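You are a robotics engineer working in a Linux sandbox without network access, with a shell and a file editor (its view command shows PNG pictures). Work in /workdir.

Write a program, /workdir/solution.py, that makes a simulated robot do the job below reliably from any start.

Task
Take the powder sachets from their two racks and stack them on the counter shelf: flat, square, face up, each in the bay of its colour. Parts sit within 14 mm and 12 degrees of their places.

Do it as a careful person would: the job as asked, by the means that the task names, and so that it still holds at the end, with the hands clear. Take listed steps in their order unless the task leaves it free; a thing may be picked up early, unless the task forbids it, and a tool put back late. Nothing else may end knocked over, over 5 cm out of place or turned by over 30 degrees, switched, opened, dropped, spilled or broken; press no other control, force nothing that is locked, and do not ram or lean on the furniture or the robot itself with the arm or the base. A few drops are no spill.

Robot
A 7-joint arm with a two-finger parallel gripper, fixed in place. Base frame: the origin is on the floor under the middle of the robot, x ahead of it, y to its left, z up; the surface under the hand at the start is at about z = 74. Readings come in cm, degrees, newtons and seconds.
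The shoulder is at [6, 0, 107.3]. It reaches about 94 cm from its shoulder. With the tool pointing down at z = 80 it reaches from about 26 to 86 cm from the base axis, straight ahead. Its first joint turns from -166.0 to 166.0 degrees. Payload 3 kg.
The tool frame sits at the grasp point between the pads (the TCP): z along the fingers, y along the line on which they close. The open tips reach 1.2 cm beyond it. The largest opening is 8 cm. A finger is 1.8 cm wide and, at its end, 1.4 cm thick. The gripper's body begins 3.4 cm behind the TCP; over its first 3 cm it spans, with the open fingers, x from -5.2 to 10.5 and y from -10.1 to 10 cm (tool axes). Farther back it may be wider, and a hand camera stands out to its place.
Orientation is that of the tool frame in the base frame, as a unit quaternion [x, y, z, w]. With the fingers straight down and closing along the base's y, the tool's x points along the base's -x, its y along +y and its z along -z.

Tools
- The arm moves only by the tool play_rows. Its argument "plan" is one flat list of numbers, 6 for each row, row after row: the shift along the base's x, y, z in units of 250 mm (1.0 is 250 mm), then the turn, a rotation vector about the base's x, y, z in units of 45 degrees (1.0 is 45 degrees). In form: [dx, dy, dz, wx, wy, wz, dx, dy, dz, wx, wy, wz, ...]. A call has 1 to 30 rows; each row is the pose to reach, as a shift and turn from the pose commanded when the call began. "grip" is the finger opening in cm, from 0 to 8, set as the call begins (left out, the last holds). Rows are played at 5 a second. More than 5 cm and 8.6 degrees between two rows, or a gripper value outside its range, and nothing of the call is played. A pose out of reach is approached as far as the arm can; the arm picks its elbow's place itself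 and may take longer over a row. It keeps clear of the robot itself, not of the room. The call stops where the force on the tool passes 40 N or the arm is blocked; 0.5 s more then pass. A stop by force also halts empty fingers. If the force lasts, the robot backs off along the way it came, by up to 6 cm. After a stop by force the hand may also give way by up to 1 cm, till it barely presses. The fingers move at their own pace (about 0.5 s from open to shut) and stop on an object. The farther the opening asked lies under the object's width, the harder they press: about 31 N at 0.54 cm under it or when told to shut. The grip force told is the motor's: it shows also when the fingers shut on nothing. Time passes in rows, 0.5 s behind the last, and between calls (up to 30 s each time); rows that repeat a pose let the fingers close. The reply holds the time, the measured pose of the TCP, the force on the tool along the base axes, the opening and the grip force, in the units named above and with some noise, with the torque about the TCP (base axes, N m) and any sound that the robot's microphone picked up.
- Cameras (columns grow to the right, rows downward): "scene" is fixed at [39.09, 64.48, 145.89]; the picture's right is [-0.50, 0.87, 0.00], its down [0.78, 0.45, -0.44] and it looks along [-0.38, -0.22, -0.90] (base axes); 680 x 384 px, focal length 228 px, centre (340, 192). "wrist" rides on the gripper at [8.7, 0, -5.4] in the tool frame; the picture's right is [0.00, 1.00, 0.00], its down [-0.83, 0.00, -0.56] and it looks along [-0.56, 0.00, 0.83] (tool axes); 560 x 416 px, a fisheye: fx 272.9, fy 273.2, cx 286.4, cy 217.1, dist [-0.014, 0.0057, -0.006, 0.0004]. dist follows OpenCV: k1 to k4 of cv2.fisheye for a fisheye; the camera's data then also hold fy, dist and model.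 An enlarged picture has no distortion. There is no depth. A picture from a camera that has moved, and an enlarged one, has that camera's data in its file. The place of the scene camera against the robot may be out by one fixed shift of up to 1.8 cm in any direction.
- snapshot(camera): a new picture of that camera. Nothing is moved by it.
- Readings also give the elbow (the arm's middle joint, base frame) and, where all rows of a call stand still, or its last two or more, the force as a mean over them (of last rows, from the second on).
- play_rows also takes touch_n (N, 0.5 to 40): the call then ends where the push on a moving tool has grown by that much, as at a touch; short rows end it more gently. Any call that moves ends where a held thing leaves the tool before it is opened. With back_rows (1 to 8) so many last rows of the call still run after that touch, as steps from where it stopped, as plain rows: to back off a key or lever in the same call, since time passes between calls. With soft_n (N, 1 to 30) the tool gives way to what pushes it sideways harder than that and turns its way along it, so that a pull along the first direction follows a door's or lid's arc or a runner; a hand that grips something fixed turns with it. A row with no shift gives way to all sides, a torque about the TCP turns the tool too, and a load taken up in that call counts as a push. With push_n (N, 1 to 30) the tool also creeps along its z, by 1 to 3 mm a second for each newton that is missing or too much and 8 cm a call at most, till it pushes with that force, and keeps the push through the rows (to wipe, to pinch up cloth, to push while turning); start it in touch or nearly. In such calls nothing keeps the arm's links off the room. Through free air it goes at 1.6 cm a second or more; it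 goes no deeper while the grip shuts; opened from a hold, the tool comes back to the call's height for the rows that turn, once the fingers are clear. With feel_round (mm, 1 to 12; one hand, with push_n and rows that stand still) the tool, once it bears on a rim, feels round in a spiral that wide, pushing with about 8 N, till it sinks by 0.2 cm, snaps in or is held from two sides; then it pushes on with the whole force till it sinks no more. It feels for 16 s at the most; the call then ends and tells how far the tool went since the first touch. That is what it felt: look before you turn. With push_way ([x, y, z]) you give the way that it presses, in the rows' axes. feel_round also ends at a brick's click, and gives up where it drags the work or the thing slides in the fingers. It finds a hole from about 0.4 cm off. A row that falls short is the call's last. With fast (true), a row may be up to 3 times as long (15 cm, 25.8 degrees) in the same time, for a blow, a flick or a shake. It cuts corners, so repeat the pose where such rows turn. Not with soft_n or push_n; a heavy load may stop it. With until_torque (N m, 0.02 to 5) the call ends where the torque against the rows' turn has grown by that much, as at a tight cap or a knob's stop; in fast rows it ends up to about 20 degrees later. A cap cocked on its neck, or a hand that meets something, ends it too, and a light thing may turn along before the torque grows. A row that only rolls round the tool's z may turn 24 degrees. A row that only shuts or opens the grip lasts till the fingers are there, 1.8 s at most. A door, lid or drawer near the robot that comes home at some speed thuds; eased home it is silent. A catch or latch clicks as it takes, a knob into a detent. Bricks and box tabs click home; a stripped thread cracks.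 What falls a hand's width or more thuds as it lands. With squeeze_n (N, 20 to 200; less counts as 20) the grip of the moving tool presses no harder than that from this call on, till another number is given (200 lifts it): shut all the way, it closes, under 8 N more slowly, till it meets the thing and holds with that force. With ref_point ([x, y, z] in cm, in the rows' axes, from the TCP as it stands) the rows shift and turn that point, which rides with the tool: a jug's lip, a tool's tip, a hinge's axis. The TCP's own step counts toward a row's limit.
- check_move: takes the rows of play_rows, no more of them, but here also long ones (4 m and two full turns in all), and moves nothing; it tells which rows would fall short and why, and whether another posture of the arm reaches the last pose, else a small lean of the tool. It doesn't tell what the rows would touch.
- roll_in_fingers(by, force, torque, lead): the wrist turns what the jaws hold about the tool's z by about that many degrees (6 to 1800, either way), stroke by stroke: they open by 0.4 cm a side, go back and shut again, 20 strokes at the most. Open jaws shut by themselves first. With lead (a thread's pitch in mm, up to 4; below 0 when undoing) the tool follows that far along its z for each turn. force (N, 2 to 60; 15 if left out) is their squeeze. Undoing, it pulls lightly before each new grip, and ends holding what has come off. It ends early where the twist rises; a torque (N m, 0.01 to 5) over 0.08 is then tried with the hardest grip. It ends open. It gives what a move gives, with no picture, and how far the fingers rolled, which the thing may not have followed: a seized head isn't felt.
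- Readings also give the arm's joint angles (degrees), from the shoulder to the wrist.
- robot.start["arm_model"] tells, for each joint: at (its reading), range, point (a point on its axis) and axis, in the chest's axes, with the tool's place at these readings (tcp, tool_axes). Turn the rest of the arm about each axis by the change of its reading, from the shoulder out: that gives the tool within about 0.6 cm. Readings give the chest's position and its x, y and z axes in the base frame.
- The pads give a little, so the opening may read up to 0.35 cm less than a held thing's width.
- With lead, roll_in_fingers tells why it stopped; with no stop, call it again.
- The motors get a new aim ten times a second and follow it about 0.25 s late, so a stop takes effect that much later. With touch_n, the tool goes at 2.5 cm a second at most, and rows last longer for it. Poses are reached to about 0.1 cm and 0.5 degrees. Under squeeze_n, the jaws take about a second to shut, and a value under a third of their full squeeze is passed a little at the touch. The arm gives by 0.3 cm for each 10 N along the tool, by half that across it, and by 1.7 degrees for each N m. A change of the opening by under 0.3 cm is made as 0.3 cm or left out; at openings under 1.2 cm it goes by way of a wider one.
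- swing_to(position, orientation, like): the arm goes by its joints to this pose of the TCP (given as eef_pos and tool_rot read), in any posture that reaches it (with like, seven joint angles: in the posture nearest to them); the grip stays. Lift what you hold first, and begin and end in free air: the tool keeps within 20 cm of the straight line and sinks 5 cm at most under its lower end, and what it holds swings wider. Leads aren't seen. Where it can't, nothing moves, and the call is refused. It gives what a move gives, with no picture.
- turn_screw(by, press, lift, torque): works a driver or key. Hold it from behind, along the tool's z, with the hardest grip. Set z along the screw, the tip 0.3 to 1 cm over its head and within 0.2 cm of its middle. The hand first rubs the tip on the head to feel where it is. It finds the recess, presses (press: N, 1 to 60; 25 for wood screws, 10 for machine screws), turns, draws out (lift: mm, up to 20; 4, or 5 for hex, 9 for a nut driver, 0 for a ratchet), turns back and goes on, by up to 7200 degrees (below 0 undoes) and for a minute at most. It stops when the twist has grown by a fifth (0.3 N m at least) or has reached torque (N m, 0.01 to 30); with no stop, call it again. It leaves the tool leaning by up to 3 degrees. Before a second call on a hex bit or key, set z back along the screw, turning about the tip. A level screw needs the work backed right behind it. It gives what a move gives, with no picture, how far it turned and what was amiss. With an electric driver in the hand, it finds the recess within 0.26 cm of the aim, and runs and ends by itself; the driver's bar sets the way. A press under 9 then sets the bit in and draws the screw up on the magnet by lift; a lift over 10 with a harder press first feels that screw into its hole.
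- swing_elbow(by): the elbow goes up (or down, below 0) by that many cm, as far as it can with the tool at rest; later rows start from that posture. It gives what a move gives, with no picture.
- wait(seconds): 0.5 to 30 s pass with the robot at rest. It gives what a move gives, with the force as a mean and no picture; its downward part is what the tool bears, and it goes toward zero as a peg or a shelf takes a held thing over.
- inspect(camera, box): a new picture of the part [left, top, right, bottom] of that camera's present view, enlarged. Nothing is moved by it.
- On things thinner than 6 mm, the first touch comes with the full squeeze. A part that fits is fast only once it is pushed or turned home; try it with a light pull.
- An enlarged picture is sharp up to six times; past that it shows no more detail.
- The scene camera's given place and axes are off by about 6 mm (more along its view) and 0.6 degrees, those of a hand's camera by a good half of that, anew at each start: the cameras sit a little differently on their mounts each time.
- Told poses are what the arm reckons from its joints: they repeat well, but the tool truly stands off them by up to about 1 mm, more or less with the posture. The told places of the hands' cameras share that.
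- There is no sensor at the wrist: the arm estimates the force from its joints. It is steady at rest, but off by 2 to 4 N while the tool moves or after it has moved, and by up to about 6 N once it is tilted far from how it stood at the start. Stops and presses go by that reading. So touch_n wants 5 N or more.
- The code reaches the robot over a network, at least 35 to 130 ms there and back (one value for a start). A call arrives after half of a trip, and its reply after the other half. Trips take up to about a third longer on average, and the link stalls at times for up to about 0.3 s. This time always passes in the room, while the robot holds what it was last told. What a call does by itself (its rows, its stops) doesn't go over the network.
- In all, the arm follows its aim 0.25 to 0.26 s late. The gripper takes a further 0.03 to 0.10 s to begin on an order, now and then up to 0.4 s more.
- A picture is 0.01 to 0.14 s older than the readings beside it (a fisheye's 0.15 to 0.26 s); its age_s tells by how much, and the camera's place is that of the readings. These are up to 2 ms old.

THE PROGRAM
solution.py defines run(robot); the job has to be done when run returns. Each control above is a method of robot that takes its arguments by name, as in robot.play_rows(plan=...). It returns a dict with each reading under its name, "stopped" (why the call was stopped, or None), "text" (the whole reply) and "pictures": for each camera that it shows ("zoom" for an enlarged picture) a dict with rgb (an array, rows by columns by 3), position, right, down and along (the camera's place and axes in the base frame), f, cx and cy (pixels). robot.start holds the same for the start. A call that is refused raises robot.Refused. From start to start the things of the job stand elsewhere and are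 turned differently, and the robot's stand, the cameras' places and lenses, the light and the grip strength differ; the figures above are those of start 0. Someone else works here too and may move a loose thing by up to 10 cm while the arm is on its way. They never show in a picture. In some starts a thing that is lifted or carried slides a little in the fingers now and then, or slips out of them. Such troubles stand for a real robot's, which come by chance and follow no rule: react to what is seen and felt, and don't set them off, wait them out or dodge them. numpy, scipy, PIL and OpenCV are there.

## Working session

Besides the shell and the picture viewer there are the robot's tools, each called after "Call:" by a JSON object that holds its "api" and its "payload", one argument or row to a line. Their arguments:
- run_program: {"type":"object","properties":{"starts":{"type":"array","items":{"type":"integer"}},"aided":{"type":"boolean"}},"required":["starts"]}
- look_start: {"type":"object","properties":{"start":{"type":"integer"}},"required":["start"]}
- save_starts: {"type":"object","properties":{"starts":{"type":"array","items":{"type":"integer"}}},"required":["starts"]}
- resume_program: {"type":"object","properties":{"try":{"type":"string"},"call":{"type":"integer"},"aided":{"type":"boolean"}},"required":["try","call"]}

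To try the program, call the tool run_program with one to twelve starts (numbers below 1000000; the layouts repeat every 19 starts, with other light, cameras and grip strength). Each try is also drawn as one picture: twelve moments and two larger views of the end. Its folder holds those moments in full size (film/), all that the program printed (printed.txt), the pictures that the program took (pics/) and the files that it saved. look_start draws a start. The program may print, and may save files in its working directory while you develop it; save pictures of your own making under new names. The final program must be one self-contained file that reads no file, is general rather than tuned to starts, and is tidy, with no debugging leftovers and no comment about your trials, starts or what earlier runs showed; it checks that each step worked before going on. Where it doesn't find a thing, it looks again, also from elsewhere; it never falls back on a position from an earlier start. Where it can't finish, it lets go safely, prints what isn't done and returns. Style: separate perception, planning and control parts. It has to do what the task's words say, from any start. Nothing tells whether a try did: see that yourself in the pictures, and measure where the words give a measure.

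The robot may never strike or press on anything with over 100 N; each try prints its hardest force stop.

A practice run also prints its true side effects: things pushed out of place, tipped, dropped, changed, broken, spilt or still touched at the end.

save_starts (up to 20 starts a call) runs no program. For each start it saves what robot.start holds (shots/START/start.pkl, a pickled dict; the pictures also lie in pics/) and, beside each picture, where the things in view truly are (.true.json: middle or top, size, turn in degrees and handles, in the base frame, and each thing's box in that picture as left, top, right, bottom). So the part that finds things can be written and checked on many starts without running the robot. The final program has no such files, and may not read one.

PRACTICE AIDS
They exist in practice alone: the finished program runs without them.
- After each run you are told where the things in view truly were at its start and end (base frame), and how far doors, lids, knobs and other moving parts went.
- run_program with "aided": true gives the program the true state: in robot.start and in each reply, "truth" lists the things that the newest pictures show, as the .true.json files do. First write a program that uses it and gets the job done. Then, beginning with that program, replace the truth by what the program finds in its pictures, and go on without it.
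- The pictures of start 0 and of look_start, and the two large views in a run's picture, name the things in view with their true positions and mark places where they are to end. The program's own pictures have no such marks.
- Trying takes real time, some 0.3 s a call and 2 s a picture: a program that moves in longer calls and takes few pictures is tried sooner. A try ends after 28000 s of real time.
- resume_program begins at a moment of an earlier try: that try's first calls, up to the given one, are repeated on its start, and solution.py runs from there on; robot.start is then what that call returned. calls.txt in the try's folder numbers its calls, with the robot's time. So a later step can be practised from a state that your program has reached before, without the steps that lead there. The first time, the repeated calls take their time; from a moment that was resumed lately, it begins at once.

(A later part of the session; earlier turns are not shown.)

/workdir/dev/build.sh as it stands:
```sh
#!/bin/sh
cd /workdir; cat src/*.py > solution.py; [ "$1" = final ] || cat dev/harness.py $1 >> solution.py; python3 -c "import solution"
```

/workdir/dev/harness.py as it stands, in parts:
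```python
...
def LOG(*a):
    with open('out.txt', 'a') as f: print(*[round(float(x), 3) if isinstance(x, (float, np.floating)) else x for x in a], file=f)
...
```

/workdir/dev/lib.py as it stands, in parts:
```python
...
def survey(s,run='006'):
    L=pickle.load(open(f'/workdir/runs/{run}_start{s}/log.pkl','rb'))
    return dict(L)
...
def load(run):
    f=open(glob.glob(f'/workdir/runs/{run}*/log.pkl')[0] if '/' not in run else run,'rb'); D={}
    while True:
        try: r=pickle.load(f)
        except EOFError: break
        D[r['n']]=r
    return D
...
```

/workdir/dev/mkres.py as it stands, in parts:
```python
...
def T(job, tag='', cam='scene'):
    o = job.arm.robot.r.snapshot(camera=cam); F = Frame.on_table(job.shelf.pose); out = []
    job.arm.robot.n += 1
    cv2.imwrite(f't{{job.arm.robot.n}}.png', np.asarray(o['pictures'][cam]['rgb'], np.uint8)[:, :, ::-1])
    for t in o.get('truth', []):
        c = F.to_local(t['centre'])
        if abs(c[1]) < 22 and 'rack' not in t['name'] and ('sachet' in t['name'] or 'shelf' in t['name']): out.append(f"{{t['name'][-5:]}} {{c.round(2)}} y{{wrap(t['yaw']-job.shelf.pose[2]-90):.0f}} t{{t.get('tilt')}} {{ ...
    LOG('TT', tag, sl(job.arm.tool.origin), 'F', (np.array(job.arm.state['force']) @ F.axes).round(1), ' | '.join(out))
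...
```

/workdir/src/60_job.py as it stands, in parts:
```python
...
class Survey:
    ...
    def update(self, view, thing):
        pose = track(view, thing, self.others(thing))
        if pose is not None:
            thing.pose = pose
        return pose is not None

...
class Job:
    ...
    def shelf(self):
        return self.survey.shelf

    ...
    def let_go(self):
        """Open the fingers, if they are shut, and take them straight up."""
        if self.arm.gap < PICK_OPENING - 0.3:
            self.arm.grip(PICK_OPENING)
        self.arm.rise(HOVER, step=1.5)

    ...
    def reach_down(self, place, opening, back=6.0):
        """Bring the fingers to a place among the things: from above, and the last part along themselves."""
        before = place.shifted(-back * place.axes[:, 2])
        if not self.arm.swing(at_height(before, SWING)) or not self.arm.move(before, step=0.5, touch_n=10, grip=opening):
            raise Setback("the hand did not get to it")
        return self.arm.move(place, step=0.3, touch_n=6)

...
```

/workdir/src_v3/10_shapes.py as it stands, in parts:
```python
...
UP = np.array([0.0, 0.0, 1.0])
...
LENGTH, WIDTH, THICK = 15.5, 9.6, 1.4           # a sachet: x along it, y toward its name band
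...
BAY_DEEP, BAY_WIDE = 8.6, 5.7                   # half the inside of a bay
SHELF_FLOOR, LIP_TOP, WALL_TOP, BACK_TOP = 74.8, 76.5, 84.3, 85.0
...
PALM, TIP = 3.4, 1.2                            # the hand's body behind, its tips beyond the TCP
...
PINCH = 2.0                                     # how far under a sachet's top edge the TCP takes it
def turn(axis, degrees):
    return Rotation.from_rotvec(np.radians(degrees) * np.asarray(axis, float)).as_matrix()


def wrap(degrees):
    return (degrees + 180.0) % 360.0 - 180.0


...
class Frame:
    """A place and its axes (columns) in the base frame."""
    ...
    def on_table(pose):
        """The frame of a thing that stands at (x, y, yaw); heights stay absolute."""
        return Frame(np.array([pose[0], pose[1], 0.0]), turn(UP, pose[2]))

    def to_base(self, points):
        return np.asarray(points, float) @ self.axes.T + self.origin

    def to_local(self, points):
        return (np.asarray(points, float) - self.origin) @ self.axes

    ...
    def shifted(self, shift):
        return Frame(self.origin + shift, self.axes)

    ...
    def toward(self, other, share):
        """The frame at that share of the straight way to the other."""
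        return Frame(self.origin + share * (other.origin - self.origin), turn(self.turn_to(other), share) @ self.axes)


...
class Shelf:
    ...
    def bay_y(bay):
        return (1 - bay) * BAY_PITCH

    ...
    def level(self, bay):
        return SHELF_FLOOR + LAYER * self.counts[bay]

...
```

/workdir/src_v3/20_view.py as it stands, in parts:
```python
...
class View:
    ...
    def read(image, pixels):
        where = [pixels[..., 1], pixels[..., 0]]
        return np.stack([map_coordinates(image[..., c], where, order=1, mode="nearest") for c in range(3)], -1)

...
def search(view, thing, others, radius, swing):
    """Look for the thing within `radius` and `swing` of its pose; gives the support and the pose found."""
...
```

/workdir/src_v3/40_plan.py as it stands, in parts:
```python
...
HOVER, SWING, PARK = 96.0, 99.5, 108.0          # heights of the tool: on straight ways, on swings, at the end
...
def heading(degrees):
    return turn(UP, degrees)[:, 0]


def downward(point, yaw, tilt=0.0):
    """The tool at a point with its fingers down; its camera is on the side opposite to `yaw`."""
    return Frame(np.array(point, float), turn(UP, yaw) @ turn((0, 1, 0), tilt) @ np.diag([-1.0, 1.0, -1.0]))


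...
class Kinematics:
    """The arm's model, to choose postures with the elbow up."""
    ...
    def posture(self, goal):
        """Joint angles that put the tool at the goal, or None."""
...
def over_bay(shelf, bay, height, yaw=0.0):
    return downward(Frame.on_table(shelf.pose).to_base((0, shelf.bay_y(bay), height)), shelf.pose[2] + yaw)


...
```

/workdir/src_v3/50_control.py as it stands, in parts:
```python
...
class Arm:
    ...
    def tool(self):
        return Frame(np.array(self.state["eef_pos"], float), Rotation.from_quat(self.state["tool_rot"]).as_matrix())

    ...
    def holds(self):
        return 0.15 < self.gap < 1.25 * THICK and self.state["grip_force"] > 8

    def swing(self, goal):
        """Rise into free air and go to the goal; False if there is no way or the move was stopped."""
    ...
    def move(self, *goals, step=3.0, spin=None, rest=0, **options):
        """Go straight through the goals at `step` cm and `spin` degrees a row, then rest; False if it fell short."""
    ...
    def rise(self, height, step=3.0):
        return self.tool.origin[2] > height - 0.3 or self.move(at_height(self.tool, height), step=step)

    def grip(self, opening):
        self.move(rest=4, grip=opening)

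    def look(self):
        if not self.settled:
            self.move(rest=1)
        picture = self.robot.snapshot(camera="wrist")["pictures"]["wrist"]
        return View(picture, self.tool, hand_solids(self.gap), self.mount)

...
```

View /tmp/a.png

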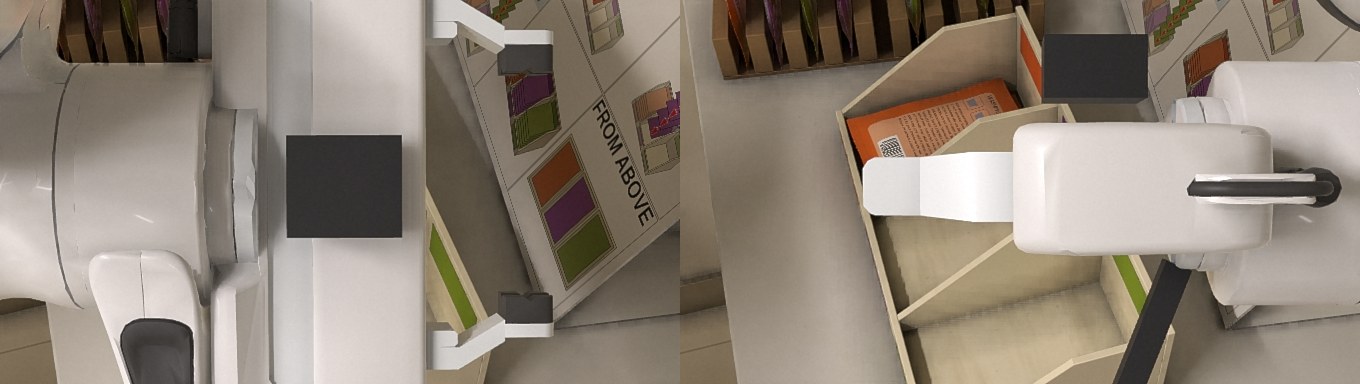

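```bash
cd /workdir; cat > dev/y6.py <<'E'
def experiment(job):
    arm = job.arm
    job.let_go()
    cam = arm.robot.r.snapshot(camera='scene')['pictures']['scene']; LOG('TT', cam['f'], cam['cx'], cam['cy'])
    c = np.array(cam['position']) + 40 * np.array(cam['along'])
    arm.grip(8)
    a = np.array(cam['along']); r = np.array(cam['right']); d = np.array(cam['down'])
    for k, opts in enumerate([[(r, -a), (-r, -a), (d, -a), (-d, -a)], [(-r, np.cross(-r, a)), (r, np.cross(r, a))]]):
        for z, x in opts:
            g = Frame(c + 5 * z - (4 * x if k else 0), np.c_[x, np.cross(z, x), z])
            if arm.swing(g):
                arm.move(rest=2)
                o = arm.robot.r.inspect(camera='scene', box=[220, 112, 460, 272]); p = o['pictures']['zoom']
                im = np.asarray(p['rgb'], np.uint8)[:, :, ::-1].copy()
                C = Frame(np.array(p['position']), np.array([p['right'], p['down'], p['along']]).T)
                for u in range(-14, 15, 2):
                    for w in range(-14, 3, 2):
                        q = C.to_local(arm.tool.to_base((u, 0, w) if k else (8.7, u, w))); px = q[:2] / q[2] * p['f'] + (p['cx'], p['cy'])
                        cv2.circle(im, tuple(np.rint(px).astype(int)), 3 if u == 0 and w == 0 else 1, (0, 0, 255) if u % 10 == 0 or w % 10 == 0 else (255, 255, 0), -1)
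                cv2.imwrite(f'h{k}.png', im); LOG('TT ok', k, z, x); break
E
python3 dev/mkres.py 022_start4 67 dev/y6.py
cat > dev/k1.py <<'E'
exec(open('/workdir/dev/lib.py').read())
import re
def pad_tool(shelf, edge, beta, opening, side=1):
    F = Frame.on_table(shelf.pose)
    axes = turn(F.axes[:, 1], -beta) @ downward((0, 0, 0), shelf.pose[2] - 90 * side).axes
    up = axes[:, 1] * np.sign(axes[:, 1] @ F.axes[:, 0])
    return Frame(F.to_base(edge) + opening / 2 * up - TIP * axes[:, 2], axes)
P={}
for f in sorted(glob.glob('/workdir/runs/0*_start*/out.txt')):
    s=int(f.split('start')[1].split('/')[0])%19
    for l in open(f):
        if l.startswith('calibrate'): P[s]=np.array([float(x) for x in re.search(r'\[(.*?)\]',l).group(1).split()]); break
pickle.dump(P,open('/workdir/dev/shelves.pkl','wb'))
for s in sorted(P):
    K=Kinematics(pickle.load(open(f'/workdir/shots/{s}/start.pkl','rb'))); sh=Shelf(P[s]); out=[]
    for wall,L,lev,ys in ((8.6,15.5,74.8,(12,0,-12)),(-9.2,9.6,74,(12,0,-12))):
      for y in ys:
        row=[]
        for th in (0,20,40):
            e=(wall-L*np.cos(np.radians(th)),y,lev+L*np.sin(np.radians(th))+.3)
            row.append(max([b for b in (-9,11,20,30,40,50) if b<0 or any(K.posture(pad_tool(sh,e,b,8,sd)) is not None for sd in (1,-1))]))
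        out.append('%3d%3d%3d'%tuple(row))
    print('%2d'%s,'r %.0f'%np.hypot(*P[s][:2]),'skew %3.0f'%wrap(P[s][2]-np.degrees(np.arctan2(P[s][1],P[s][0]))),' | '.join(out))
print(K.low,K.high)
E
python3 dev/k1.py
```

```text
 0 r 58 skew  11  20 30 30 |  20 30 30 |  30 30 40 |  11 20 20 |  11 20 20 |  20 50 50
 1 r 52 skew  -4  30 30 50 |  20 30 30 |  20 20 30 |  50 50 50 |  11 11 20 |  11 11 20
 2 r 58 skew  11  20 30 30 |  20 30 30 |  30 30 40 |  11 20 20 |  11 20 20 |  20 50 50
 3 r 52 skew  -4  30 30 50 |  20 30 30 |  20 20 30 |  50 50 50 |  11 11 20 |  11 11 20
 4 r 52 skew  -4  20 30 50 |  20 20 30 |  20 20 30 |  50 50 50 |  -9 11 20 |  11 11 20
 5 r 67 skew   1  30 40 40 |  30 30 40 |  30 40 40 |  30 30 30 |  20 20 30 |  20 30 30
 6 r 53 skew  12  20 20 30 |  20 30 30 |  30 30 50 |  11 11 20 |  11 11 20 |  50 50 50
 7 r 62 skew   6  30 30 40 |  30 30 40 |  30 30 40 |  20 20 30 |  20 20 20 |  20 20 30
 8 r 57 skew   1  30 30 40 |  20 30 30 |  20 30 30 |  20 50 50 |  11 20 20 |  11 20 20
 9 r 67 skew  -3  40 40 50 |  30 40 40 |  30 30 40 |  30 30 40 |  20 20 30 |  20 20 30
10 r 62 skew  -4  30 40 40 |  30 30 40 |  30 30 40 |  30 30 50 |  20 20 30 |  20 20 20
11 r 60 skew  20  20 30 30 |  30 30 40 |  40 50 50 |  11 20 20 |  20 50 50 |  50 50 50
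12 r 48 skew -11  50 50 50 |  20 20 50 |  11 20 30 |  50 50 50 |  30 20 30 |  -9 20 20
13 r 62 skew  -4  30 40 40 |  30 30 40 |  30 30 40 |  30 30 50 |  20 20 30 |  20 20 20
14 r 57 skew   6  20 30 40 |  20 30 30 |  30 30 40 |  20 20 20 |  11 20 20 |  20 50 50
15 r 57 skew   1  30 30 40 |  20 30 30 |  20 30 30 |  20 50 50 |  11 20 20 |  11 20 20
16 r 57 skew   6  20 30 40 |  20 30 30 |  30 30 40 |  20 20 20 |  11 20 20 |  20 50 50
17 r 52 skew   7  20 30 30 |  20 20 30 |  20 30 30 |  11 50 50 |  11 11 11 |  50 50 50
18 r 57 skew   6  20 30 40 |  20 30 30 |  30 30 40 |  20 20 20 |  11 20 20 |  20 20 50
[-158.  -93. -158.   12. -158.  -27. -203.] [158.  93. 158. 168. 158. 173. 113.]
```

Call:
{"api": "resume_program", "payload": {
  "try": "022_start4",
  "call": 67,
  "aided": true
}}

```text
start 4: the program ran to its end; ended at 104 s after 8 calls; force stops 0; side effects: none; picture: runs/029_start4/film.png
truly, at the start (base frame, cm): washing powder sachet middle [35.9, 40.2, 79.3], turned -90.0 degrees; washing powder sachet middle [39.4, 39.7, 79.3], turned -90.0 degrees; washing powder sachet middle [42.8, 39.3, 79.3], turned -90.0 degrees; washing powder sachet middle [46.3, 38.9, 79.3], turned -90.0 degrees; washing powder sachet middle [49.8, 38.5, 79.3], turned -90.0 degrees; washing powder sachet middle [53.3, 38.0, 79.3], turned -90.0 degrees; washing powder sachet middle [56.7, 37.6, 79.3], turned -90.0 degrees; washing powder sachet middle [60.2, 37.2, 79.3], turned -90.0 degrees; washing powder sachet middle [63.7, 36.7, 79.3], turned -90.0 degrees; washing powder sachet middle [37.6, -25.3, 79.3], turned 0.0 degrees; washing powder sachet middle [41.0, -26.2, 79.3], turned 0.0 degrees; washing powder sachet middle [44.4, -27.1,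 79.3], turned 0.0 degrees; washing powder sachet middle [47.7, -28.0, 79.3], turned 0.0 degrees; washing powder sachet middle [51.1, -28.9, 79.3], turned 0.0 degrees; washing powder sachet middle [54.5, -29.8, 79.3], turned 0.0 degrees; washing powder sachet middle [57.9, -30.7, 79.3], turned 0.0 degrees
truly, at the end (base frame, cm): washing powder sachet middle [36.0, 40.2, 79.3], turned -6.0 degrees; washing powder sachet middle [39.5, 39.7, 79.3], turned -6.0 degrees; washing powder sachet middle [43.0, 39.3, 79.3], turned -6.0 degrees; washing powder sachet middle [46.4, 38.9, 79.3], turned -6.0 degrees; washing powder sachet middle [51.3, 16.1, 77.0], turned 94.0 degrees; washing powder sachet middle [53.4, 38.0, 79.3], turned -6.0 degrees; washing powder sachet middle [60.3, 37.2, 79.3], turned -6.0 degrees; washing powder sachet middle [63.8, 36.7, 79.3], turned -6.0 degrees; washing powder sachet middle [37.6, -25.3, 79.3], turned 0.0 degrees; washing powder sachet middle [41.0, -26.2, 79.3], turned 0.0 degrees; washing powder sachet middle [44.4, -27.1, 79.3], turned 0.0 degrees; washing powder sachet middle [47.7, -28.0, 79.3], turned 0.0 degrees; washing powder sachet middle [51.1, -28.9, 79.3], turned 0.0 degrees; washing powder sachet middle [54.5, -29.8, 79.3], turned 0.0 degrees; washing powder sachet middle [57.9, -30.7, 79.3], turned 0.0 degrees; washing powder sachet middle [61.3, -31.6, 79.3], turned 0.0 degrees
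```

```bash
cd /workdir; d=$(ls -d runs/*_start* | tail -1); grep -E '^TT|stopped|!!' $d/out.txt | cut -c1-200; cat $d/printed.txt; python3 -c "
import cv2,numpy as np,glob
a=[cv2.imread(f) for f in sorted(glob.glob('$d/h?.png'))]; cv2.imwrite('/tmp/a.png',np.hstack(a))"
```

```text
TT 315.7 340.0 192.0
posture !! NONE [ 52.74 -24.94 115.92]
TT ok 0 [-0.96  0.29 -0.  ] [-0.19 -0.63  0.76]
TT ok 1 [-0.96  0.29 -0.  ] [-0.22 -0.73 -0.65]
```

View /tmp/a.png

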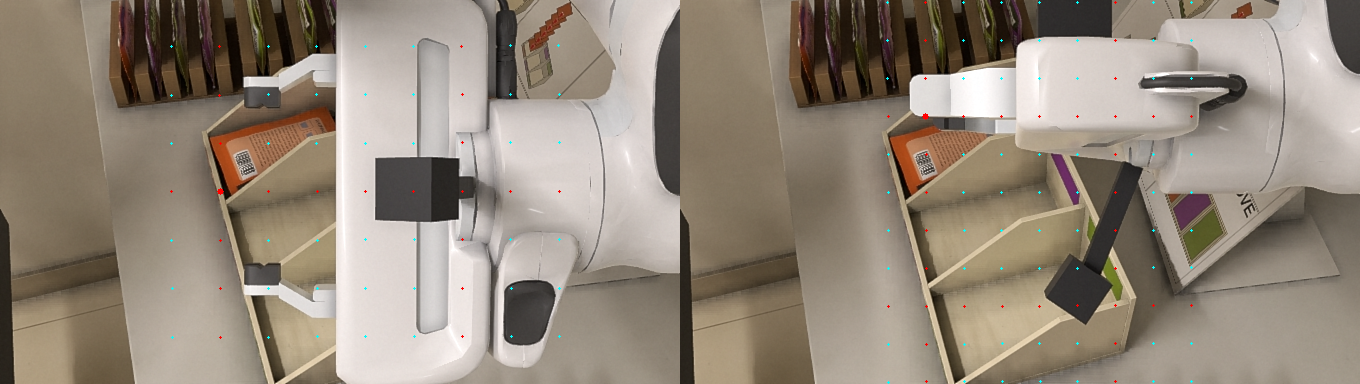

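```bash
cd /workdir; cat > dev/y7.py <<'E'
OPEN, BEVEL = 8.0, 2.3
class Lever:
    def __init__(self, shelf, wall, y, level, span, side):
        self.corner = Frame(Frame.on_table(shelf.pose).to_base((wall, y, level)), turn(UP, shelf.pose[2]))
        self.upright, self.span = downward(UP, shelf.pose[2] + 90 * side).axes, span
        self.sink = 0.15 if level <= SHELF_FLOOR else -0.5
    def bearing(self, slope, lean, depth, cut=0.0):
        leaning, sin = turn(self.corner.axes[:, 1], -lean), np.sin(np.radians(slope))
        edge = self.corner.to_base((cut - self.span * np.cos(np.radians(slope)), 0, self.span * sin + max(THICK / 2 - BEVEL * sin, self.sink)))
        return Frame(edge + leaning @ (OPEN / 2 * self.corner.axes[:, 0] + (TIP - depth) * UP), leaning @ self.upright)
    def holding(self, lean, depth, cut=0.0):
        leaning = turn(self.corner.axes[:, 1], -lean)
        return Frame(self.corner.to_base((cut - 0.3, 0, self.sink)) + (self.span - depth) * leaning @ UP, leaning @ self.upright)
    def scoop(self, lean, c0=.25, c1=.75):
        slopes = np.r_[0:16:2.5, 20:66 - lean:5]
        first = 0.4 if self.sink > 0 else 0.6
        return [self.bearing(slope, np.interp(slope, (7, 20, 40), (11, min(lean, 20), lean)), np.interp(slope + lean, (58, 75), (first, 2.5)), np.interp(slope, (0, 15), (c0, c1))) for slope in slopes] + [self.holding(lean, PINCH, c1 - .3)]
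def true_stray(job):
    o = job.arm.robot.r.snapshot(camera='wrist'); job.arm.robot.n += 1; F = Frame.on_table(job.shelf.pose)
    c = [t for t in o['truth'] if 'sachet' in t['name'] and 'rack' not in t['name'] and abs(F.to_local(t['centre'])[1] - Shelf.bay_y(BAY)) < 5]
    t = max(c, key=lambda t: t['centre'][2])
    return F.to_local(t['centre'])
def experiment(job):
    arm, shelf = job.arm, job.shelf
    job.let_go(); F = lambda: Frame.on_table(shelf.pose)
    for lean in (20, 30, 20):
        for k in range(3):
            job.arm.swing(over_bay(shelf, BAY, SWING, 90)); job.survey.update(arm.look(), shelf)
            x, y, z = true_stray(job); LOG('TT stray', x, y, z)
            if x > .65: break
            job.reach_down(downward(F().to_base((x - 4.2, Shelf.bay_y(BAY), z + .2 + TIP)), shelf.pose[2] + 90), 0.0); T(job, 'pressed')
            arm.move(arm.tool.shifted((1.1 - x) * heading(shelf.pose[2])), step=.3, rest=1, push_n=6); T(job, 'dragged'); arm.rise(90)
        lever = Lever(shelf, BAY_DEEP, Shelf.bay_y(BAY), shelf.level(BAY), LENGTH, 1)
        path = lever.scoop(lean)
        low = lever.bearing(0, 11, 0.4 if lever.sink > 0 else .6, -.0)
        ok = job.reach_down(low, 8); T(job, f'down {ok} {arm.tool.origin[2] - low.origin[2]:.2f}')
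        for part in (path[:4], path[4:8], path[8:-1], path[-1:]):
            arm.move(*part, step=.6); T(job)
        arm.grip(0); T(job, f'gap {arm.gap}')
        if not arm.holds(): arm.rise(HOVER); continue
        arm.move(arm.tool.shifted(3 * UP), step=1); T(job, 'lifted')
        arm.move(lever.holding(lean, PINCH, .3), step=.25, touch_n=6); T(job, 'stood')
        arm.grip(8); T(job, 'open')
        back = [lever.bearing(slope, np.interp(slope, (7, 20, 40), (11, min(lean, 20), lean)), np.interp(slope, (5, 10, 50), (-.5, .5, 2.2)), 0.2) for slope in np.arange(65 - lean, 4, -5)]
        for part in (back[:-4], back[-4:-1], back[-1:]):
            arm.move(*part, step=.6); T(job)
        arm.rise(HOVER); T(job, 'end')
E
(echo BAY=0; cat dev/y7.py) > /tmp/b.py; python3 dev/mkres.py 022_start4 67 /tmp/b.py
cat > dev/last.sh <<'E'
#!/bin/sh
cd /workdir; d=$(ls -d runs/*_start* | tail -1); grep -E '^TT|stopped|!!|best_fit the shelf|fit_stray|plan_' $d/out.txt | cut -c1-${1:-190}; cat $d/printed.txt
E
chmod +x dev/last.sh
```

```text
(no output)
```

Call:
{"api": "resume_program", "payload": {
  "try": "022_start4",
  "call": 67,
  "aided": true
}}

```text
start 4: the program ran to its end; ended at 233 s after 95 calls; force stops 0; side effects: none; picture: runs/030_start4/film.png
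truly, at the start (base frame, cm): washing powder sachet middle [35.9, 40.2, 79.3], turned -90.0 degrees; washing powder sachet middle [39.4, 39.7, 79.3], turned -90.0 degrees; washing powder sachet middle [42.8, 39.3, 79.3], turned -90.0 degrees; washing powder sachet middle [46.3, 38.9, 79.3], turned -90.0 degrees; washing powder sachet middle [49.8, 38.5, 79.3], turned -90.0 degrees; washing powder sachet middle [53.3, 38.0, 79.3], turned -90.0 degrees; washing powder sachet middle [56.7, 37.6, 79.3], turned -90.0 degrees; washing powder sachet middle [60.2, 37.2, 79.3], turned -90.0 degrees; washing powder sachet middle [63.7, 36.7, 79.3], turned -90.0 degrees; washing powder sachet middle [37.6, -25.3, 79.3], turned 0.0 degrees; washing powder sachet middle [41.0, -26.2, 79.3], turned 0.0 degrees; washing powder sachet middle [44.4, -27.1, 79.3], turned 0.0 degrees; washing powder sachet middle [47.7, -28.0, 79.3], turned 0.0 degrees; washing powder sachet middle [51.1, -28.9, 79.3], turned 0.0 degrees; washing powder sachet middle [54.5, -29.8, 79.3], turned 0.0 degrees; washing powder sachet middle [57.9, -30.7, 79.3], turned 0.0 degrees
truly, at the end (base frame, cm): washing powder sachet middle [36.0, 40.2, 79.3], turned -6.0 degrees; washing powder sachet middle [39.5, 39.7, 79.3], turned -6.0 degrees; washing powder sachet middle [43.0, 39.3, 79.3], turned -6.0 degrees; washing powder sachet middle [46.4, 38.9, 79.3], turned -6.0 degrees; washing powder sachet middle [52.8, 16.1, 77.0], turned 90.0 degrees; washing powder sachet middle [53.4, 38.0, 79.3], turned -6.0 degrees; washing powder sachet middle [52.4, 15.5, 75.5], turned -89.0 degrees; washing powder sachet middle [60.3, 37.2, 79.3], turned -6.0 degrees; washing powder sachet middle [63.8, 36.7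, 79.3], turned -6.0 degrees; washing powder sachet middle [37.6, -25.3, 79.3], turned 0.0 degrees; washing powder sachet middle [41.0, -26.2, 79.3], turned 0.0 degrees; washing powder sachet middle [44.4, -27.1, 79.3], turned 0.0 degrees; washing powder sachet middle [47.7, -28.0, 79.3], turned 0.0 degrees; washing powder sachet middle [51.1, -28.9, 79.3], turned 0.0 degrees; washing powder sachet middle [54.5, -29.8, 79.3], turned 0.0 degrees; washing powder sachet middle [57.9, -30.7, 79.3], turned 0.0 degrees
```

```bash
cd /workdir; dev/last.sh
```

```text
best_fit the shelf 0.871 [51.87  4.08  0.01] [-0.    0.02  0.06]
TT stray -0.569 12.017 77.0
   #75 play_ 109.9 [47.09, 16.06, 78.96] F [-0.3, -1.5, 2.1] g 0.0 17.7 q [21, 18, 0, 147, 0, 15, -68] stopped in row 20: the force on the tool changed by as much as was ask
TT pressed [-4.8 12.  79. ] F [-0.3 -1.5  2.1] achet [-0.57 12.02 76.9 ] y4 t180 [76.2, 77.7] | achet [ 0.23 11.42 75.5 ] y-179 t0 [74.8, 76.2]
TT dragged [-3.1 12.1 78.8] F [-1.9 -0.2  4.9] achet [ 0.43 12.02 76.9 ] y3 t180 [76.1, 77.6] | achet [ 0.23 11.42 75.5 ] y-179 t0 [74.8, 76.2]
best_fit the shelf 0.867 [51.91  4.09 -0.09] [ 0.03  0.   -0.1 ]
TT stray 0.377 12.015 77.0
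   #88 play_ 129.1 [48.08, 16.08, 78.88] F [0.1, -1.0, 3.0] g 0.0 18.5 q [18, 19, 2, 146, -2, 15, -68] stopped in row 20: the force on the tool changed by as much as was ask
TT pressed [-3.8 12.  78.9] F [ 0.1 -1.   3. ] achet [ 0.38 12.02 76.9 ] y3 t180 [76.2, 77.6] | achet [ 0.18 11.41 75.5 ] y-179 t0 [74.8, 76.2]
TT dragged [-3.2 12.  78.8] F [-5.3 -0.8  7.4] achet [ 0.48 12.02 76.8 ] y2 t180 [76.1, 77.5] | achet [ 0.28 11.42 75.5 ] y-179 t0 [74.7, 76.2]
best_fit the shelf 0.862 [51.95  4.07 -0.19] [ 0.05 -0.01 -0.1 ]
TT stray 0.406 12.028 77.0
   #101 play_ 148.0 [48.18, 16.06, 78.85] F [-0.5, -0.7, 5.5] g 0.0 18.5 q [20, 19, 1, 145, -1, 15, -68] stopped in row 21: the force on the tool changed by as much as was ask
TT pressed [-3.8 12.  78.8] F [-0.5 -0.7  5.5] achet [ 0.51 12.03 76.9 ] y2 t180 [76.1, 77.6] | achet [ 0.21 11.43 75.5 ] y-179 t0 [74.8, 76.2]
TT dragged [-3.1 11.9 78.8] F [-1.4  0.5  4.3] achet [ 0.71 11.93 76.8 ] y0 t180 [76.1, 77.6] | achet [ 0.21 11.43 75.5 ] y-179 t0 [74.8, 76.2]
   #110 play_ 165.0 [48.85, 16.15, 78.98] F [-1.0, -0.7, 4.8] g 8.0 0.0 q [23, 20, -6, 148, -32, 2, -42] stopped in row 20: the force on the tool changed by as much as was ask
TT down False 0.68 [-3.1 12.1 79. ] F [-1.  -0.7  4.8] achet [ 0.71 12.03 77.6 ] y0 t173 [75.9, 79.2] | achet [ 0.31 11.43 75.5 ] y-179 t0 [74.8, 76.2]
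TT  [-2.5 12.  80. ] F [ 0.  -0.8  1.6] achet [ 0.71 12.03 77.  ] y0 t180 [76.2, 77.7] | achet [ 0.31 11.43 75.5 ] y-179 t0 [74.8, 76.2]
TT  [-1.7 12.  83.4] F [-1.8 -0.8  0.1] achet [ 0.71 12.03 77.  ] y0 t180 [76.2, 77.7] | achet [ 0.31 11.43 75.5 ] y-179 t0 [74.8, 76.2]
TT  [ 2.2 11.9 87.8] F [-1.3 -1.9  0.3] achet [ 0.71 12.03 77.  ] y0 t180 [76.2, 77.7] | achet [ 0.31 11.43 75.5 ] y-179 t0 [74.8, 76.2]
TT  [ 4.1 12.  88.5] F [-2.1 -0.6  0.6] achet [ 0.71 12.03 77.  ] y0 t180 [76.2, 77.7] | achet [ 0.31 11.43 75.5 ] y-179 t0 [74.8, 76.2]
TT gap 0.0 [ 4.2 12.  88.5] F [-1.5 -1.  -0.5] achet [ 0.71 12.03 77.  ] y0 t180 [76.2, 77.7] | achet [ 0.31 11.43 75.5 ] y-179 t0 [74.8, 76.2]
best_fit the shelf 0.866 [52.    4.09 -0.26] [ 0.04  0.02 -0.07]
TT stray 0.65 12.015 77.0
   #130 play_ 192.3 [48.8, 16.12, 79.29] F [0.4, -0.3, 1.1] g 7.97 0.2 q [24, 20, -8, 149, -28, 2, -44] stopped in row 19: the force on the tool changed by as much as was ask
TT down False 0.99 [-3.2 12.  79.3] F [ 0.4 -0.3  1.1] achet [ 0.65 12.01 76.9 ] y0 t180 [76.2, 77.7] | achet [ 0.25 11.41 75.5 ] y-179 t0 [74.8, 76.2]
TT  [-2.5 11.9 80. ] F [-0.6 -0.3  0.8] achet [ 0.75 12.02 77.  ] y0 t180 [76.2, 77.7] | achet [ 0.35 11.41 75.5 ] y-179 t0 [74.8, 76.2]
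TT  [-1.7 12.1 83.4] F [-1.1  0.5  1.3] achet [ 0.75 12.02 77.  ] y0 t180 [76.2, 77.7] | achet [ 0.35 11.41 75.5 ] y-179 t0 [74.8, 76.2]
TT  [ 0.3 11.9 86.3] F [-1.9 -0.1  1.8] achet [ 0.75 12.02 77.  ] y0 t180 [76.2, 77.7] | achet [ 0.35 11.41 75.5 ] y-179 t0 [74.8, 76.2]
TT  [ 2.  12.  87.4] F [-3.1 -0.3  0.6] achet [ 0.75 12.02 77.  ] y0 t180 [76.2, 77.7] | achet [ 0.35 11.41 75.5 ] y-179 t0 [74.8, 76.2]
TT gap 0.0 [ 2.  12.  87.4] F [-3.1 -0.4  1. ] achet [ 0.75 12.02 77.  ] y0 t180 [76.2, 77.7] | achet [ 0.35 11.41 75.5 ] y-179 t0 [74.8, 76.2]
best_fit the shelf 0.876 [52.05  4.05 -0.33] [ 0.05 -0.04 -0.08]
TT stray 0.679 12.057 77.0
   #150 play_ 220.4 [48.96, 16.12, 78.97] F [-0.9, -0.7, 3.5] g 7.97 0.2 q [24, 20, -7, 148, -29, 2, -43] stopped in row 21: the force on the tool changed by as much as was ask
TT down False 0.67 [-3.2 12.1 79. ] F [-0.9 -0.7  3.5] achet [ 0.68 12.16 77.6 ] y0 t173 [75.9, 79.2] | achet [ 0.28 11.45 75.5 ] y-179 t0 [74.8, 76.2]
TT  [-2.5 11.9 80. ] F [ 0.2 -0.9  0.4] achet [ 0.68 12.06 77.  ] y0 t180 [76.2, 77.7] | achet [ 0.28 11.45 75.5 ] y-179 t0 [74.8, 76.2]
TT  [-1.7 12.  83.4] F [-1.4  0.6 -0.8] achet [ 0.68 12.06 77.  ] y0 t180 [76.2, 77.7] | achet [ 0.28 11.45 75.5 ] y-179 t0 [74.8, 76.2]
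TT  [ 2.2 12.  87.8] F [-0.2  0.1 -0.5] achet [ 0.68 12.06 77.  ] y0 t180 [76.2, 77.7] | achet [ 0.28 11.45 75.5 ] y-179 t0 [74.8, 76.2]
TT  [ 4.2 12.  88.5] F [-1.7 -0.   0.8] achet [ 0.68 12.06 77.  ] y0 t180 [76.2, 77.7] | achet [ 0.28 11.45 75.5 ] y-179 t0 [74.8, 76.2]
TT gap 0.0 [ 4.2 12.  88.5] F [-1.8 -0.   0.6] achet [ 0.68 12.06 77.  ] y0 t180 [76.2, 77.7] | achet [ 0.28 11.45 75.5 ] y-179 t0 [74.8, 76.2]
```

```bash
cd /workdir; cat > dev/y7.py <<'E'
OPEN, BEVEL, SCOOP = 8.0, 2.3, 9.0
class Lever:
    def __init__(self, shelf, wall, y, level, span, side):
        self.corner = Frame(Frame.on_table(shelf.pose).to_base((wall, y, level)), turn(UP, shelf.pose[2]))
        self.upright, self.span, self.wall, self.level = downward(UP, shelf.pose[2] + 90 * side).axes, span, wall, level
        self.sink = 0.15 if level <= SHELF_FLOOR else -0.5
    def pad(self, x, z, lean=SCOOP, depth=0.0):
        leaning = turn(self.corner.axes[:, 1], -lean)
        point = self.corner.to_base((x - self.wall, 0, z - self.level))
        return Frame(point + leaning @ (OPEN / 2 * self.corner.axes[:, 0] + (TIP - depth) * UP), leaning @ self.upright)
    def bearing(self, slope, lean, depth, cut=0.0):
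        sin = np.sin(np.radians(slope))
        return self.pad(self.wall + cut - self.span * np.cos(np.radians(slope)), self.level + self.span * sin + max(THICK / 2 - BEVEL * sin, self.sink), np.interp(slope, (7, 20, 40), (SCOOP, min(lean, 20), lean)), depth)
    def holding(self, lean, depth, cut=0.0):
        leaning = turn(self.corner.axes[:, 1], -lean)
        return Frame(self.corner.to_base((cut - 0.3, 0, self.sink)) + (self.span - depth) * leaning @ UP, leaning @ self.upright)
    def scoop(self, lean, c0=.25, c1=.75):
        slopes = np.r_[0:16:2.5, 20:66 - lean:5]
        return [self.bearing(slope, lean, np.interp(slope + lean, (58, 75), (0.45, 2.5)), np.interp(slope, (0, 15), (c0, c1))) for slope in slopes] + [self.holding(lean, PINCH, c1 - .3)]
def true_stray(job):
    o = job.arm.robot.r.snapshot(camera='wrist'); job.arm.robot.n += 1; F = Frame.on_table(job.shelf.pose)
    c = [t for t in o['truth'] if 'sachet' in t['name'] and 'rack' not in t['name'] and abs(F.to_local(t['centre'])[1] - Shelf.bay_y(BAY)) < 5]
    t = max(c, key=lambda t: t['centre'][2])
    return F.to_local(t['centre'])
def experiment(job):
    arm, shelf = job.arm, job.shelf
    job.let_go(); F = lambda: Frame.on_table(shelf.pose)
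    for lean in (20, 30, 20):
        job.arm.swing(over_bay(shelf, BAY, SWING, 90)); job.survey.update(arm.look(), shelf)
        x, y, z = true_stray(job); LOG('TT stray', x, y, z)
        level = shelf.level(BAY)
        if shelf.counts[BAY] == 0:
            job.reach_down(downward(F().to_base((max(x - 5.4, -6.9), Shelf.bay_y(BAY), level + TIP)), shelf.pose[2] + 90), 0.0); T(job, 'pressed')
            arm.move(arm.tool.shifted((1.5 - x) * heading(shelf.pose[2])), step=.3, rest=1); T(job, 'dragged'); arm.rise(80, step=.5); T(job, 'off')
            job.arm.swing(over_bay(shelf, BAY, SWING, 90)); job.survey.update(arm.look(), shelf)
        lever = Lever(shelf, BAY_DEEP, Shelf.bay_y(BAY), level, LENGTH, 1)
        if shelf.counts[BAY] == 0:
            way = [lever.pad(-6.7, 76.5), lever.pad(-7.33, 76.5), lever.pad(-7.1, level + .25)]
        else:
            z = max(level + .25, 76.8)
            way = [lever.pad(x - 9, z), lever.pad(-6.75, z), lever.pad(-7.05, z), lever.pad(-7.05, level + .25)]
        ok = job.reach_down(way[0], 8); T(job, f'down {ok}')
        for w in way[1:]: ok = arm.move(w, step=.3, rest=1); T(job, f'way {ok} {arm.tool.origin[2] - w.origin[2]:.2f}')
        path = lever.scoop(lean)
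        for part in (path[:4], path[4:8], path[8:-1], path[-1:]):
            arm.move(*part, step=.6); T(job)
        arm.grip(0); T(job, f'gap {arm.gap}')
        if not arm.holds(): arm.rise(HOVER); continue
        arm.move(arm.tool.shifted(3 * UP), step=1); T(job, 'lifted')
        arm.move(lever.holding(lean, PINCH, .3), step=.25, touch_n=6); T(job, 'stood')
        arm.grip(8); T(job, 'open')
        back = [lever.bearing(slope, lean, np.interp(slope, (5, 10, 50), (-.5, .5, 2.2)), 0.2) for slope in np.arange(65 - lean, 4, -5)]
        for part in (back[:-4], back[-4:-1], back[-1:]):
            arm.move(*part, step=.6); T(job)
        arm.rise(HOVER); T(job, 'end')
E
(echo BAY=0; cat dev/y7.py) > /tmp/b.py; python3 dev/mkres.py 022_start4 67 /tmp/b.py; sed -i 's/| cut -c1-${1:-190}/| sed -E "s, stopped in row.*, STOP,; s,achet ,,g" | cut -c1-${1:-190}/' dev/last.sh
```

```text
(no output)
```

Call:
{"api": "resume_program", "payload": {
  "try": "022_start4",
  "call": 67,
  "aided": true
}}

```text
start 4: the program ran to its end; ended at 190 s after 76 calls; force stops 0; side effects: none; picture: runs/031_start4/film.png
truly, at the start (base frame, cm): washing powder sachet middle [35.9, 40.2, 79.3], turned -90.0 degrees; washing powder sachet middle [39.4, 39.7, 79.3], turned -90.0 degrees; washing powder sachet middle [42.8, 39.3, 79.3], turned -90.0 degrees; washing powder sachet middle [46.3, 38.9, 79.3], turned -90.0 degrees; washing powder sachet middle [49.8, 38.5, 79.3], turned -90.0 degrees; washing powder sachet middle [53.3, 38.0, 79.3], turned -90.0 degrees; washing powder sachet middle [56.7, 37.6, 79.3], turned -90.0 degrees; washing powder sachet middle [60.2, 37.2, 79.3], turned -90.0 degrees; washing powder sachet middle [63.7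, 36.7, 79.3], turned -90.0 degrees; washing powder sachet middle [37.6, -25.3, 79.3], turned 0.0 degrees; washing powder sachet middle [41.0, -26.2, 79.3], turned 0.0 degrees; washing powder sachet middle [44.4, -27.1, 79.3], turned 0.0 degrees; washing powder sachet middle [47.7, -28.0, 79.3], turned 0.0 degrees; washing powder sachet middle [51.1, -28.9, 79.3], turned 0.0 degrees; washing powder sachet middle [54.5, -29.8, 79.3], turned 0.0 degrees; washing powder sachet middle [57.9, -30.7, 79.3], turned 0.0 degrees
truly, at the end (base frame, cm): washing powder sachet middle [36.0, 40.2, 79.3], turned -6.0 degrees; washing powder sachet middle [39.5, 39.7, 79.3], turned -6.0 degrees; washing powder sachet middle [43.0, 39.3, 79.3], turned -6.0 degrees; washing powder sachet middle [46.4, 38.9, 79.3], turned -6.0 degrees; washing powder sachet middle [54.1, 15.5, 77.0], turned 88.0 degrees; washing powder sachet middle [53.4, 38.0, 79.3], turned -6.0 degrees; washing powder sachet middle [53.6, 15.4, 75.5], turned -91.0 degrees; washing powder sachet middle [60.3, 37.2, 79.3], turned -6.0 degrees; washing powder sachet middle [63.8, 36.7, 79.3], turned -6.0 degrees; washing powder sachet middle [37.6, -25.3, 79.3], turned 0.0 degrees; washing powder sachet middle [41.0, -26.2, 79.3], turned 0.0 degrees; washing powder sachet middle [44.4, -27.1, 79.3], turned 0.0 degrees; washing powder sachet middle [47.7, -28.0, 79.3], turned 0.0 degrees; washing powder sachet middle [51.1, -28.9, 79.3], turned 0.0 degrees; washing powder sachet middle [54.5, -29.8, 79.3], turned 0.0 degrees; washing powder sachet middle [57.9, -30.7, 79.3], turned 0.0 degrees
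```

```bash
cd /workdir; dev/last.sh 125
```

```text
best_fit the shelf 0.871 [51.87  4.08  0.01] [-0.    0.02  0.06]
TT stray -0.569 12.017 77.0
TT down True [-5.8 12.1 78.6] F [ 0.3 -1.2  0.2] [-0.57 12.02 77.  ] y4 t180 [76.2, 77.7] | [ 0.23 11.42 75.5 ] y-179 t0 [74.
TT way True 0.05 [-3.  11.9 78.7] F [-1.1 -1.6  1.3] [ 0.93 11.52 77.  ] y-0 t180 [76.2, 77.7] | [ 0.63 11.42 75.5 ] y180 t0 
TT way True -0.02 [-3.3 12.1 78.6] F [1.8 0.3 0.7] [ 0.93 11.52 77.  ] y-0 t180 [76.2, 77.7] | [ 0.63 11.42 75.5 ] y180 t0 [7
TT way True 0.03 [-3.2 12.  78.3] F [2.1 1.1 3.1] [ 0.93 11.52 77.  ] y-0 t180 [76.2, 77.7] | [ 0.53 11.42 75.5 ] y180 t0 [74
TT  [-2.5 12.  80. ] F [-0.1 -0.6  0.8] [ 1.13 11.52 77.  ] y-1 t180 [76.2, 77.7] | [ 0.63 11.42 75.5 ] y180 t0 [74.8, 76.2]
TT  [-1.7 12.  83.5] F [-0.7 -0.6  0.5] [ 1.13 11.52 77.  ] y-1 t180 [76.2, 77.7] | [ 0.63 11.42 75.5 ] y180 t0 [74.8, 76.2]
TT  [ 2.2 12.  88. ] F [-0.8 -1.8  0.4] [ 1.13 11.52 77.  ] y-1 t180 [76.2, 77.7] | [ 0.63 11.42 75.5 ] y180 t0 [74.8, 76.2]
TT  [ 4.1 12.  88.4] F [-2.   0.1  0.1] [ 1.13 11.52 77.  ] y-1 t180 [76.2, 77.7] | [ 0.63 11.42 75.5 ] y180 t0 [74.8, 76.2]
TT gap 0.0 [ 4.1 12.  88.4] F [-2.   0.1  0.1] [ 1.13 11.52 77.  ] y-1 t180 [76.2, 77.7] | [ 0.63 11.42 75.5 ] y180 t0 [74.8,
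best_fit the shelf 0.879 [52.21  4.03 -0.68] [ 0.34 -0.05 -0.69]
TT stray 0.657 11.578 77.0
   #99 play_ 141.2 [47.69, 15.99, 78.61] F [0.6, -0.3, 2.4] g 8.0 0.0 q [23, 20, -5, 150, -24, 2, -47] STOP
TT down False [-4.7 11.9 78.6] F [ 0.6 -0.3  2.4] [ 0.66 11.58 77.  ] y-0 t180 [76.2, 77.7] | [ 0.16 11.47 75.5 ] y-179 t0 [7
TT way True -0.04 [-3.  12.1 78.6] F [ 0.6 -1.4  0.7] [ 1.06 11.58 77.  ] y-0 t180 [76.2, 77.7] | [ 0.56 11.38 75.5 ] y-179 t
TT way True 0.11 [-3.2 12.  78.7] F [ 1.7 -1.4  2.6] [ 1.06 11.58 77.  ] y-0 t180 [76.2, 77.7] | [ 0.56 11.38 75.5 ] y-179 t0
TT way True 0.31 [-3.2 12.  78.6] F [ 2.  -0.5 10.7] [ 1.06 11.58 77.  ] y-0 t180 [76.2, 77.7] | [ 0.56 11.38 75.5 ] y-179 t0
TT  [-2.5 12.  79.7] F [-0.6 -0.2  1.8] [ 1.26 11.59 77.  ] y-1 t180 [76.2, 77.7] | [ 0.76 11.38 75.5 ] y180 t0 [74.8, 76.2]
TT  [-1.7 12.  83.5] F [-0.5 -1.8  0.2] [ 1.26 11.59 77.  ] y-1 t180 [76.2, 77.7] | [ 0.76 11.38 75.5 ] y180 t0 [74.8, 76.2]
TT  [ 0.3 12.  86.5] F [-0.7 -1.6  0.1] [ 1.26 11.59 77.  ] y-1 t180 [76.2, 77.7] | [ 0.76 11.38 75.5 ] y180 t0 [74.8, 76.2]
TT  [ 1.9 12.  87.4] F [-1.9  0.5  0.9] [ 1.26 11.59 77.  ] y-1 t180 [76.2, 77.7] | [ 0.76 11.38 75.5 ] y180 t0 [74.8, 76.2]
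TT gap 0.0 [ 1.9 12.  87.4] F [-2.3 -0.4  0.1] [ 1.26 11.59 77.  ] y-1 t180 [76.2, 77.7] | [ 0.76 11.38 75.5 ] y180 t0 [74.8,
best_fit the shelf 0.875 [52.64  4.   -1.56] [ 0.44 -0.03 -0.89]
TT stray 0.64 11.626 77.0
TT down True [-4.6 12.  78.6] F [-1.2 -1.1  1.5] [ 0.64 11.63 77.  ] y-0 t180 [76.2, 77.7] | [ 0.15 11.41 75.5 ] y-179 t0 [74
TT way True -0.08 [-3.  12.  78.5] F [-0.7 -1.2  0.4] [ 1.04 11.54 77.  ] y-0 t180 [76.2, 77.7] | [ 0.55 11.42 75.5 ] y-179 t
TT way True 0.07 [-3.2 12.  78.7] F [-0.8 -1.   1. ] [ 1.04 11.54 77.  ] y-0 t180 [76.2, 77.7] | [ 0.55 11.42 75.5 ] y-179 t0
TT way True 0.08 [-3.3 12.  78.4] F [ 2.7 -2.9  4.8] [ 1.04 11.54 77.  ] y-0 t180 [76.2, 77.7] | [ 0.55 11.42 75.5 ] y-179 t0
TT  [-2.5 12.  80. ] F [-0.4 -1.1  0.5] [ 1.24 11.54 77.  ] y-0 t180 [76.2, 77.7] | [ 0.65 11.43 75.5 ] y-179 t0 [74.8, 76.2]
TT  [-1.8 12.  83.5] F [-2.8 -1.1  1.2] [ 1.14 11.54 77.  ] y-0 t180 [76.2, 77.7] | [ 0.65 11.43 75.5 ] y-179 t0 [74.8, 76.2]
TT  [ 2.2 12.  88. ] F [-2.   0.1  0.9] [ 1.14 11.54 77.  ] y-0 t180 [76.2, 77.7] | [ 0.65 11.43 75.5 ] y-179 t0 [74.8, 76.2]
TT  [ 4.2 11.9 88.4] F [-2.1 -0.2  2.2] [ 1.14 11.54 77.  ] y-0 t180 [76.2, 77.7] | [ 0.65 11.43 75.5 ] y-179 t0 [74.8, 76.2]
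TT gap 0.0 [ 4.2 11.9 88.5] F [-1.9 -0.9  1. ] [ 1.14 11.54 77.  ] y-0 t180 [76.2, 77.7] | [ 0.65 11.43 75.5 ] y-179 t0 [74.8
```

```bash
cd /workdir; python3 - <<'E'
s=open('dev/y7.py').read()
s=s.replace("""        path = lever.scoop(lean)
        for part in (path[:4], path[4:8], path[8:-1], path[-1:]):""","""        path = lever.scoop(lean, .45, .95)
        arm.move(path[0], step=.2, rest=2); T(job, 'tight')
        for part in ([path[0].toward(path[1], .5)], path[1:2], path[2:3], path[3:4], path[4:6], path[6:8], path[8:-1], path[-1:]):""").replace("arm.move(*part, step=.6); T(job)\n        arm.grip(0)","arm.move(*part, step=.3); T(job)\n        arm.grip(0)").replace("(20, 30, 20)","(20, 30)").replace("lever.pad(-6.75, z), lever.pad(-7.05, z), lever.pad(-7.05,","lever.pad(-6.85, z), lever.pad(-7.0, z), lever.pad(-7.0,").replace('max(level + .25, 76.8)','max(level + .25, 76.87)')
open('dev/y7.py','w').write(s)
E
(echo BAY=0; cat dev/y7.py) > /tmp/b.py; python3 dev/mkres.py 022_start4 67 /tmp/b.py
```

```text
(no output)
```

Call:
{"api": "resume_program", "payload": {
  "try": "022_start4",
  "call": 67,
  "aided": true
}}

```text
start 4: the program ran to its end; ended at 171 s after 70 calls; force stops 0; side effects: none; picture: runs/032_start4/film.png
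truly, at the start (base frame, cm): washing powder sachet middle [35.9, 40.2, 79.3], turned -90.0 degrees; washing powder sachet middle [39.4, 39.7, 79.3], turned -90.0 degrees; washing powder sachet middle [42.8, 39.3, 79.3], turned -90.0 degrees; washing powder sachet middle [46.3, 38.9, 79.3], turned -90.0 degrees; washing powder sachet middle [49.8, 38.5, 79.3], turned -90.0 degrees; washing powder sachet middle [53.3, 38.0, 79.3], turned -90.0 degrees; washing powder sachet middle [56.7, 37.6, 79.3], turned -90.0 degrees; washing powder sachet middle [60.2, 37.2, 79.3], turned -90.0 degrees; washing powder sachet middle [63.7, 36.7, 79.3], turned -90.0 degrees; washing powder sachet middle [37.6, -25.3, 79.3], turned 0.0 degrees; washing powder sachet middle [41.0, -26.2, 79.3], turned 0.0 degrees; washing powder sachet middle [44.4, -27.1, 79.3], turned 0.0 degrees; washing powder sachet middle [47.7, -28.0, 79.3], turned 0.0 degrees; washing powder sachet middle [51.1, -28.9, 79.3], turned 0.0 degrees; washing powder sachet middle [54.5, -29.8, 79.3], turned 0.0 degrees; washing powder sachet middle [57.9, -30.7, 79.3], turned 0.0 degrees
truly, at the end (base frame, cm): washing powder sachet middle [36.0, 40.2, 79.3], turned -6.0 degrees; washing powder sachet middle [39.5, 39.7, 79.3], turned -6.0 degrees; washing powder sachet middle [43.0, 39.3, 79.3], turned -6.0 degrees; washing powder sachet middle [46.4, 38.9, 79.3], turned -6.0 degrees; washing powder sachet middle [53.8, 15.5, 77.0], turned 88.0 degrees; washing powder sachet middle [53.4, 38.0, 79.3], turned -6.0 degrees; washing powder sachet middle [53.2, 15.4, 75.5], turned -91.0 degrees; washing powder sachet middle [60.3, 37.2, 79.3], turned -6.0 degrees; washing powder sachet middle [63.8, 36.7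, 79.3], turned -6.0 degrees; washing powder sachet middle [37.6, -25.3, 79.3], turned 0.0 degrees; washing powder sachet middle [41.0, -26.2, 79.3], turned 0.0 degrees; washing powder sachet middle [44.4, -27.1, 79.3], turned 0.0 degrees; washing powder sachet middle [47.7, -28.0, 79.3], turned 0.0 degrees; washing powder sachet middle [51.1, -28.9, 79.3], turned 0.0 degrees; washing powder sachet middle [54.5, -29.8, 79.3], turned 0.0 degrees; washing powder sachet middle [57.9, -30.7, 79.3], turned 0.0 degrees
```

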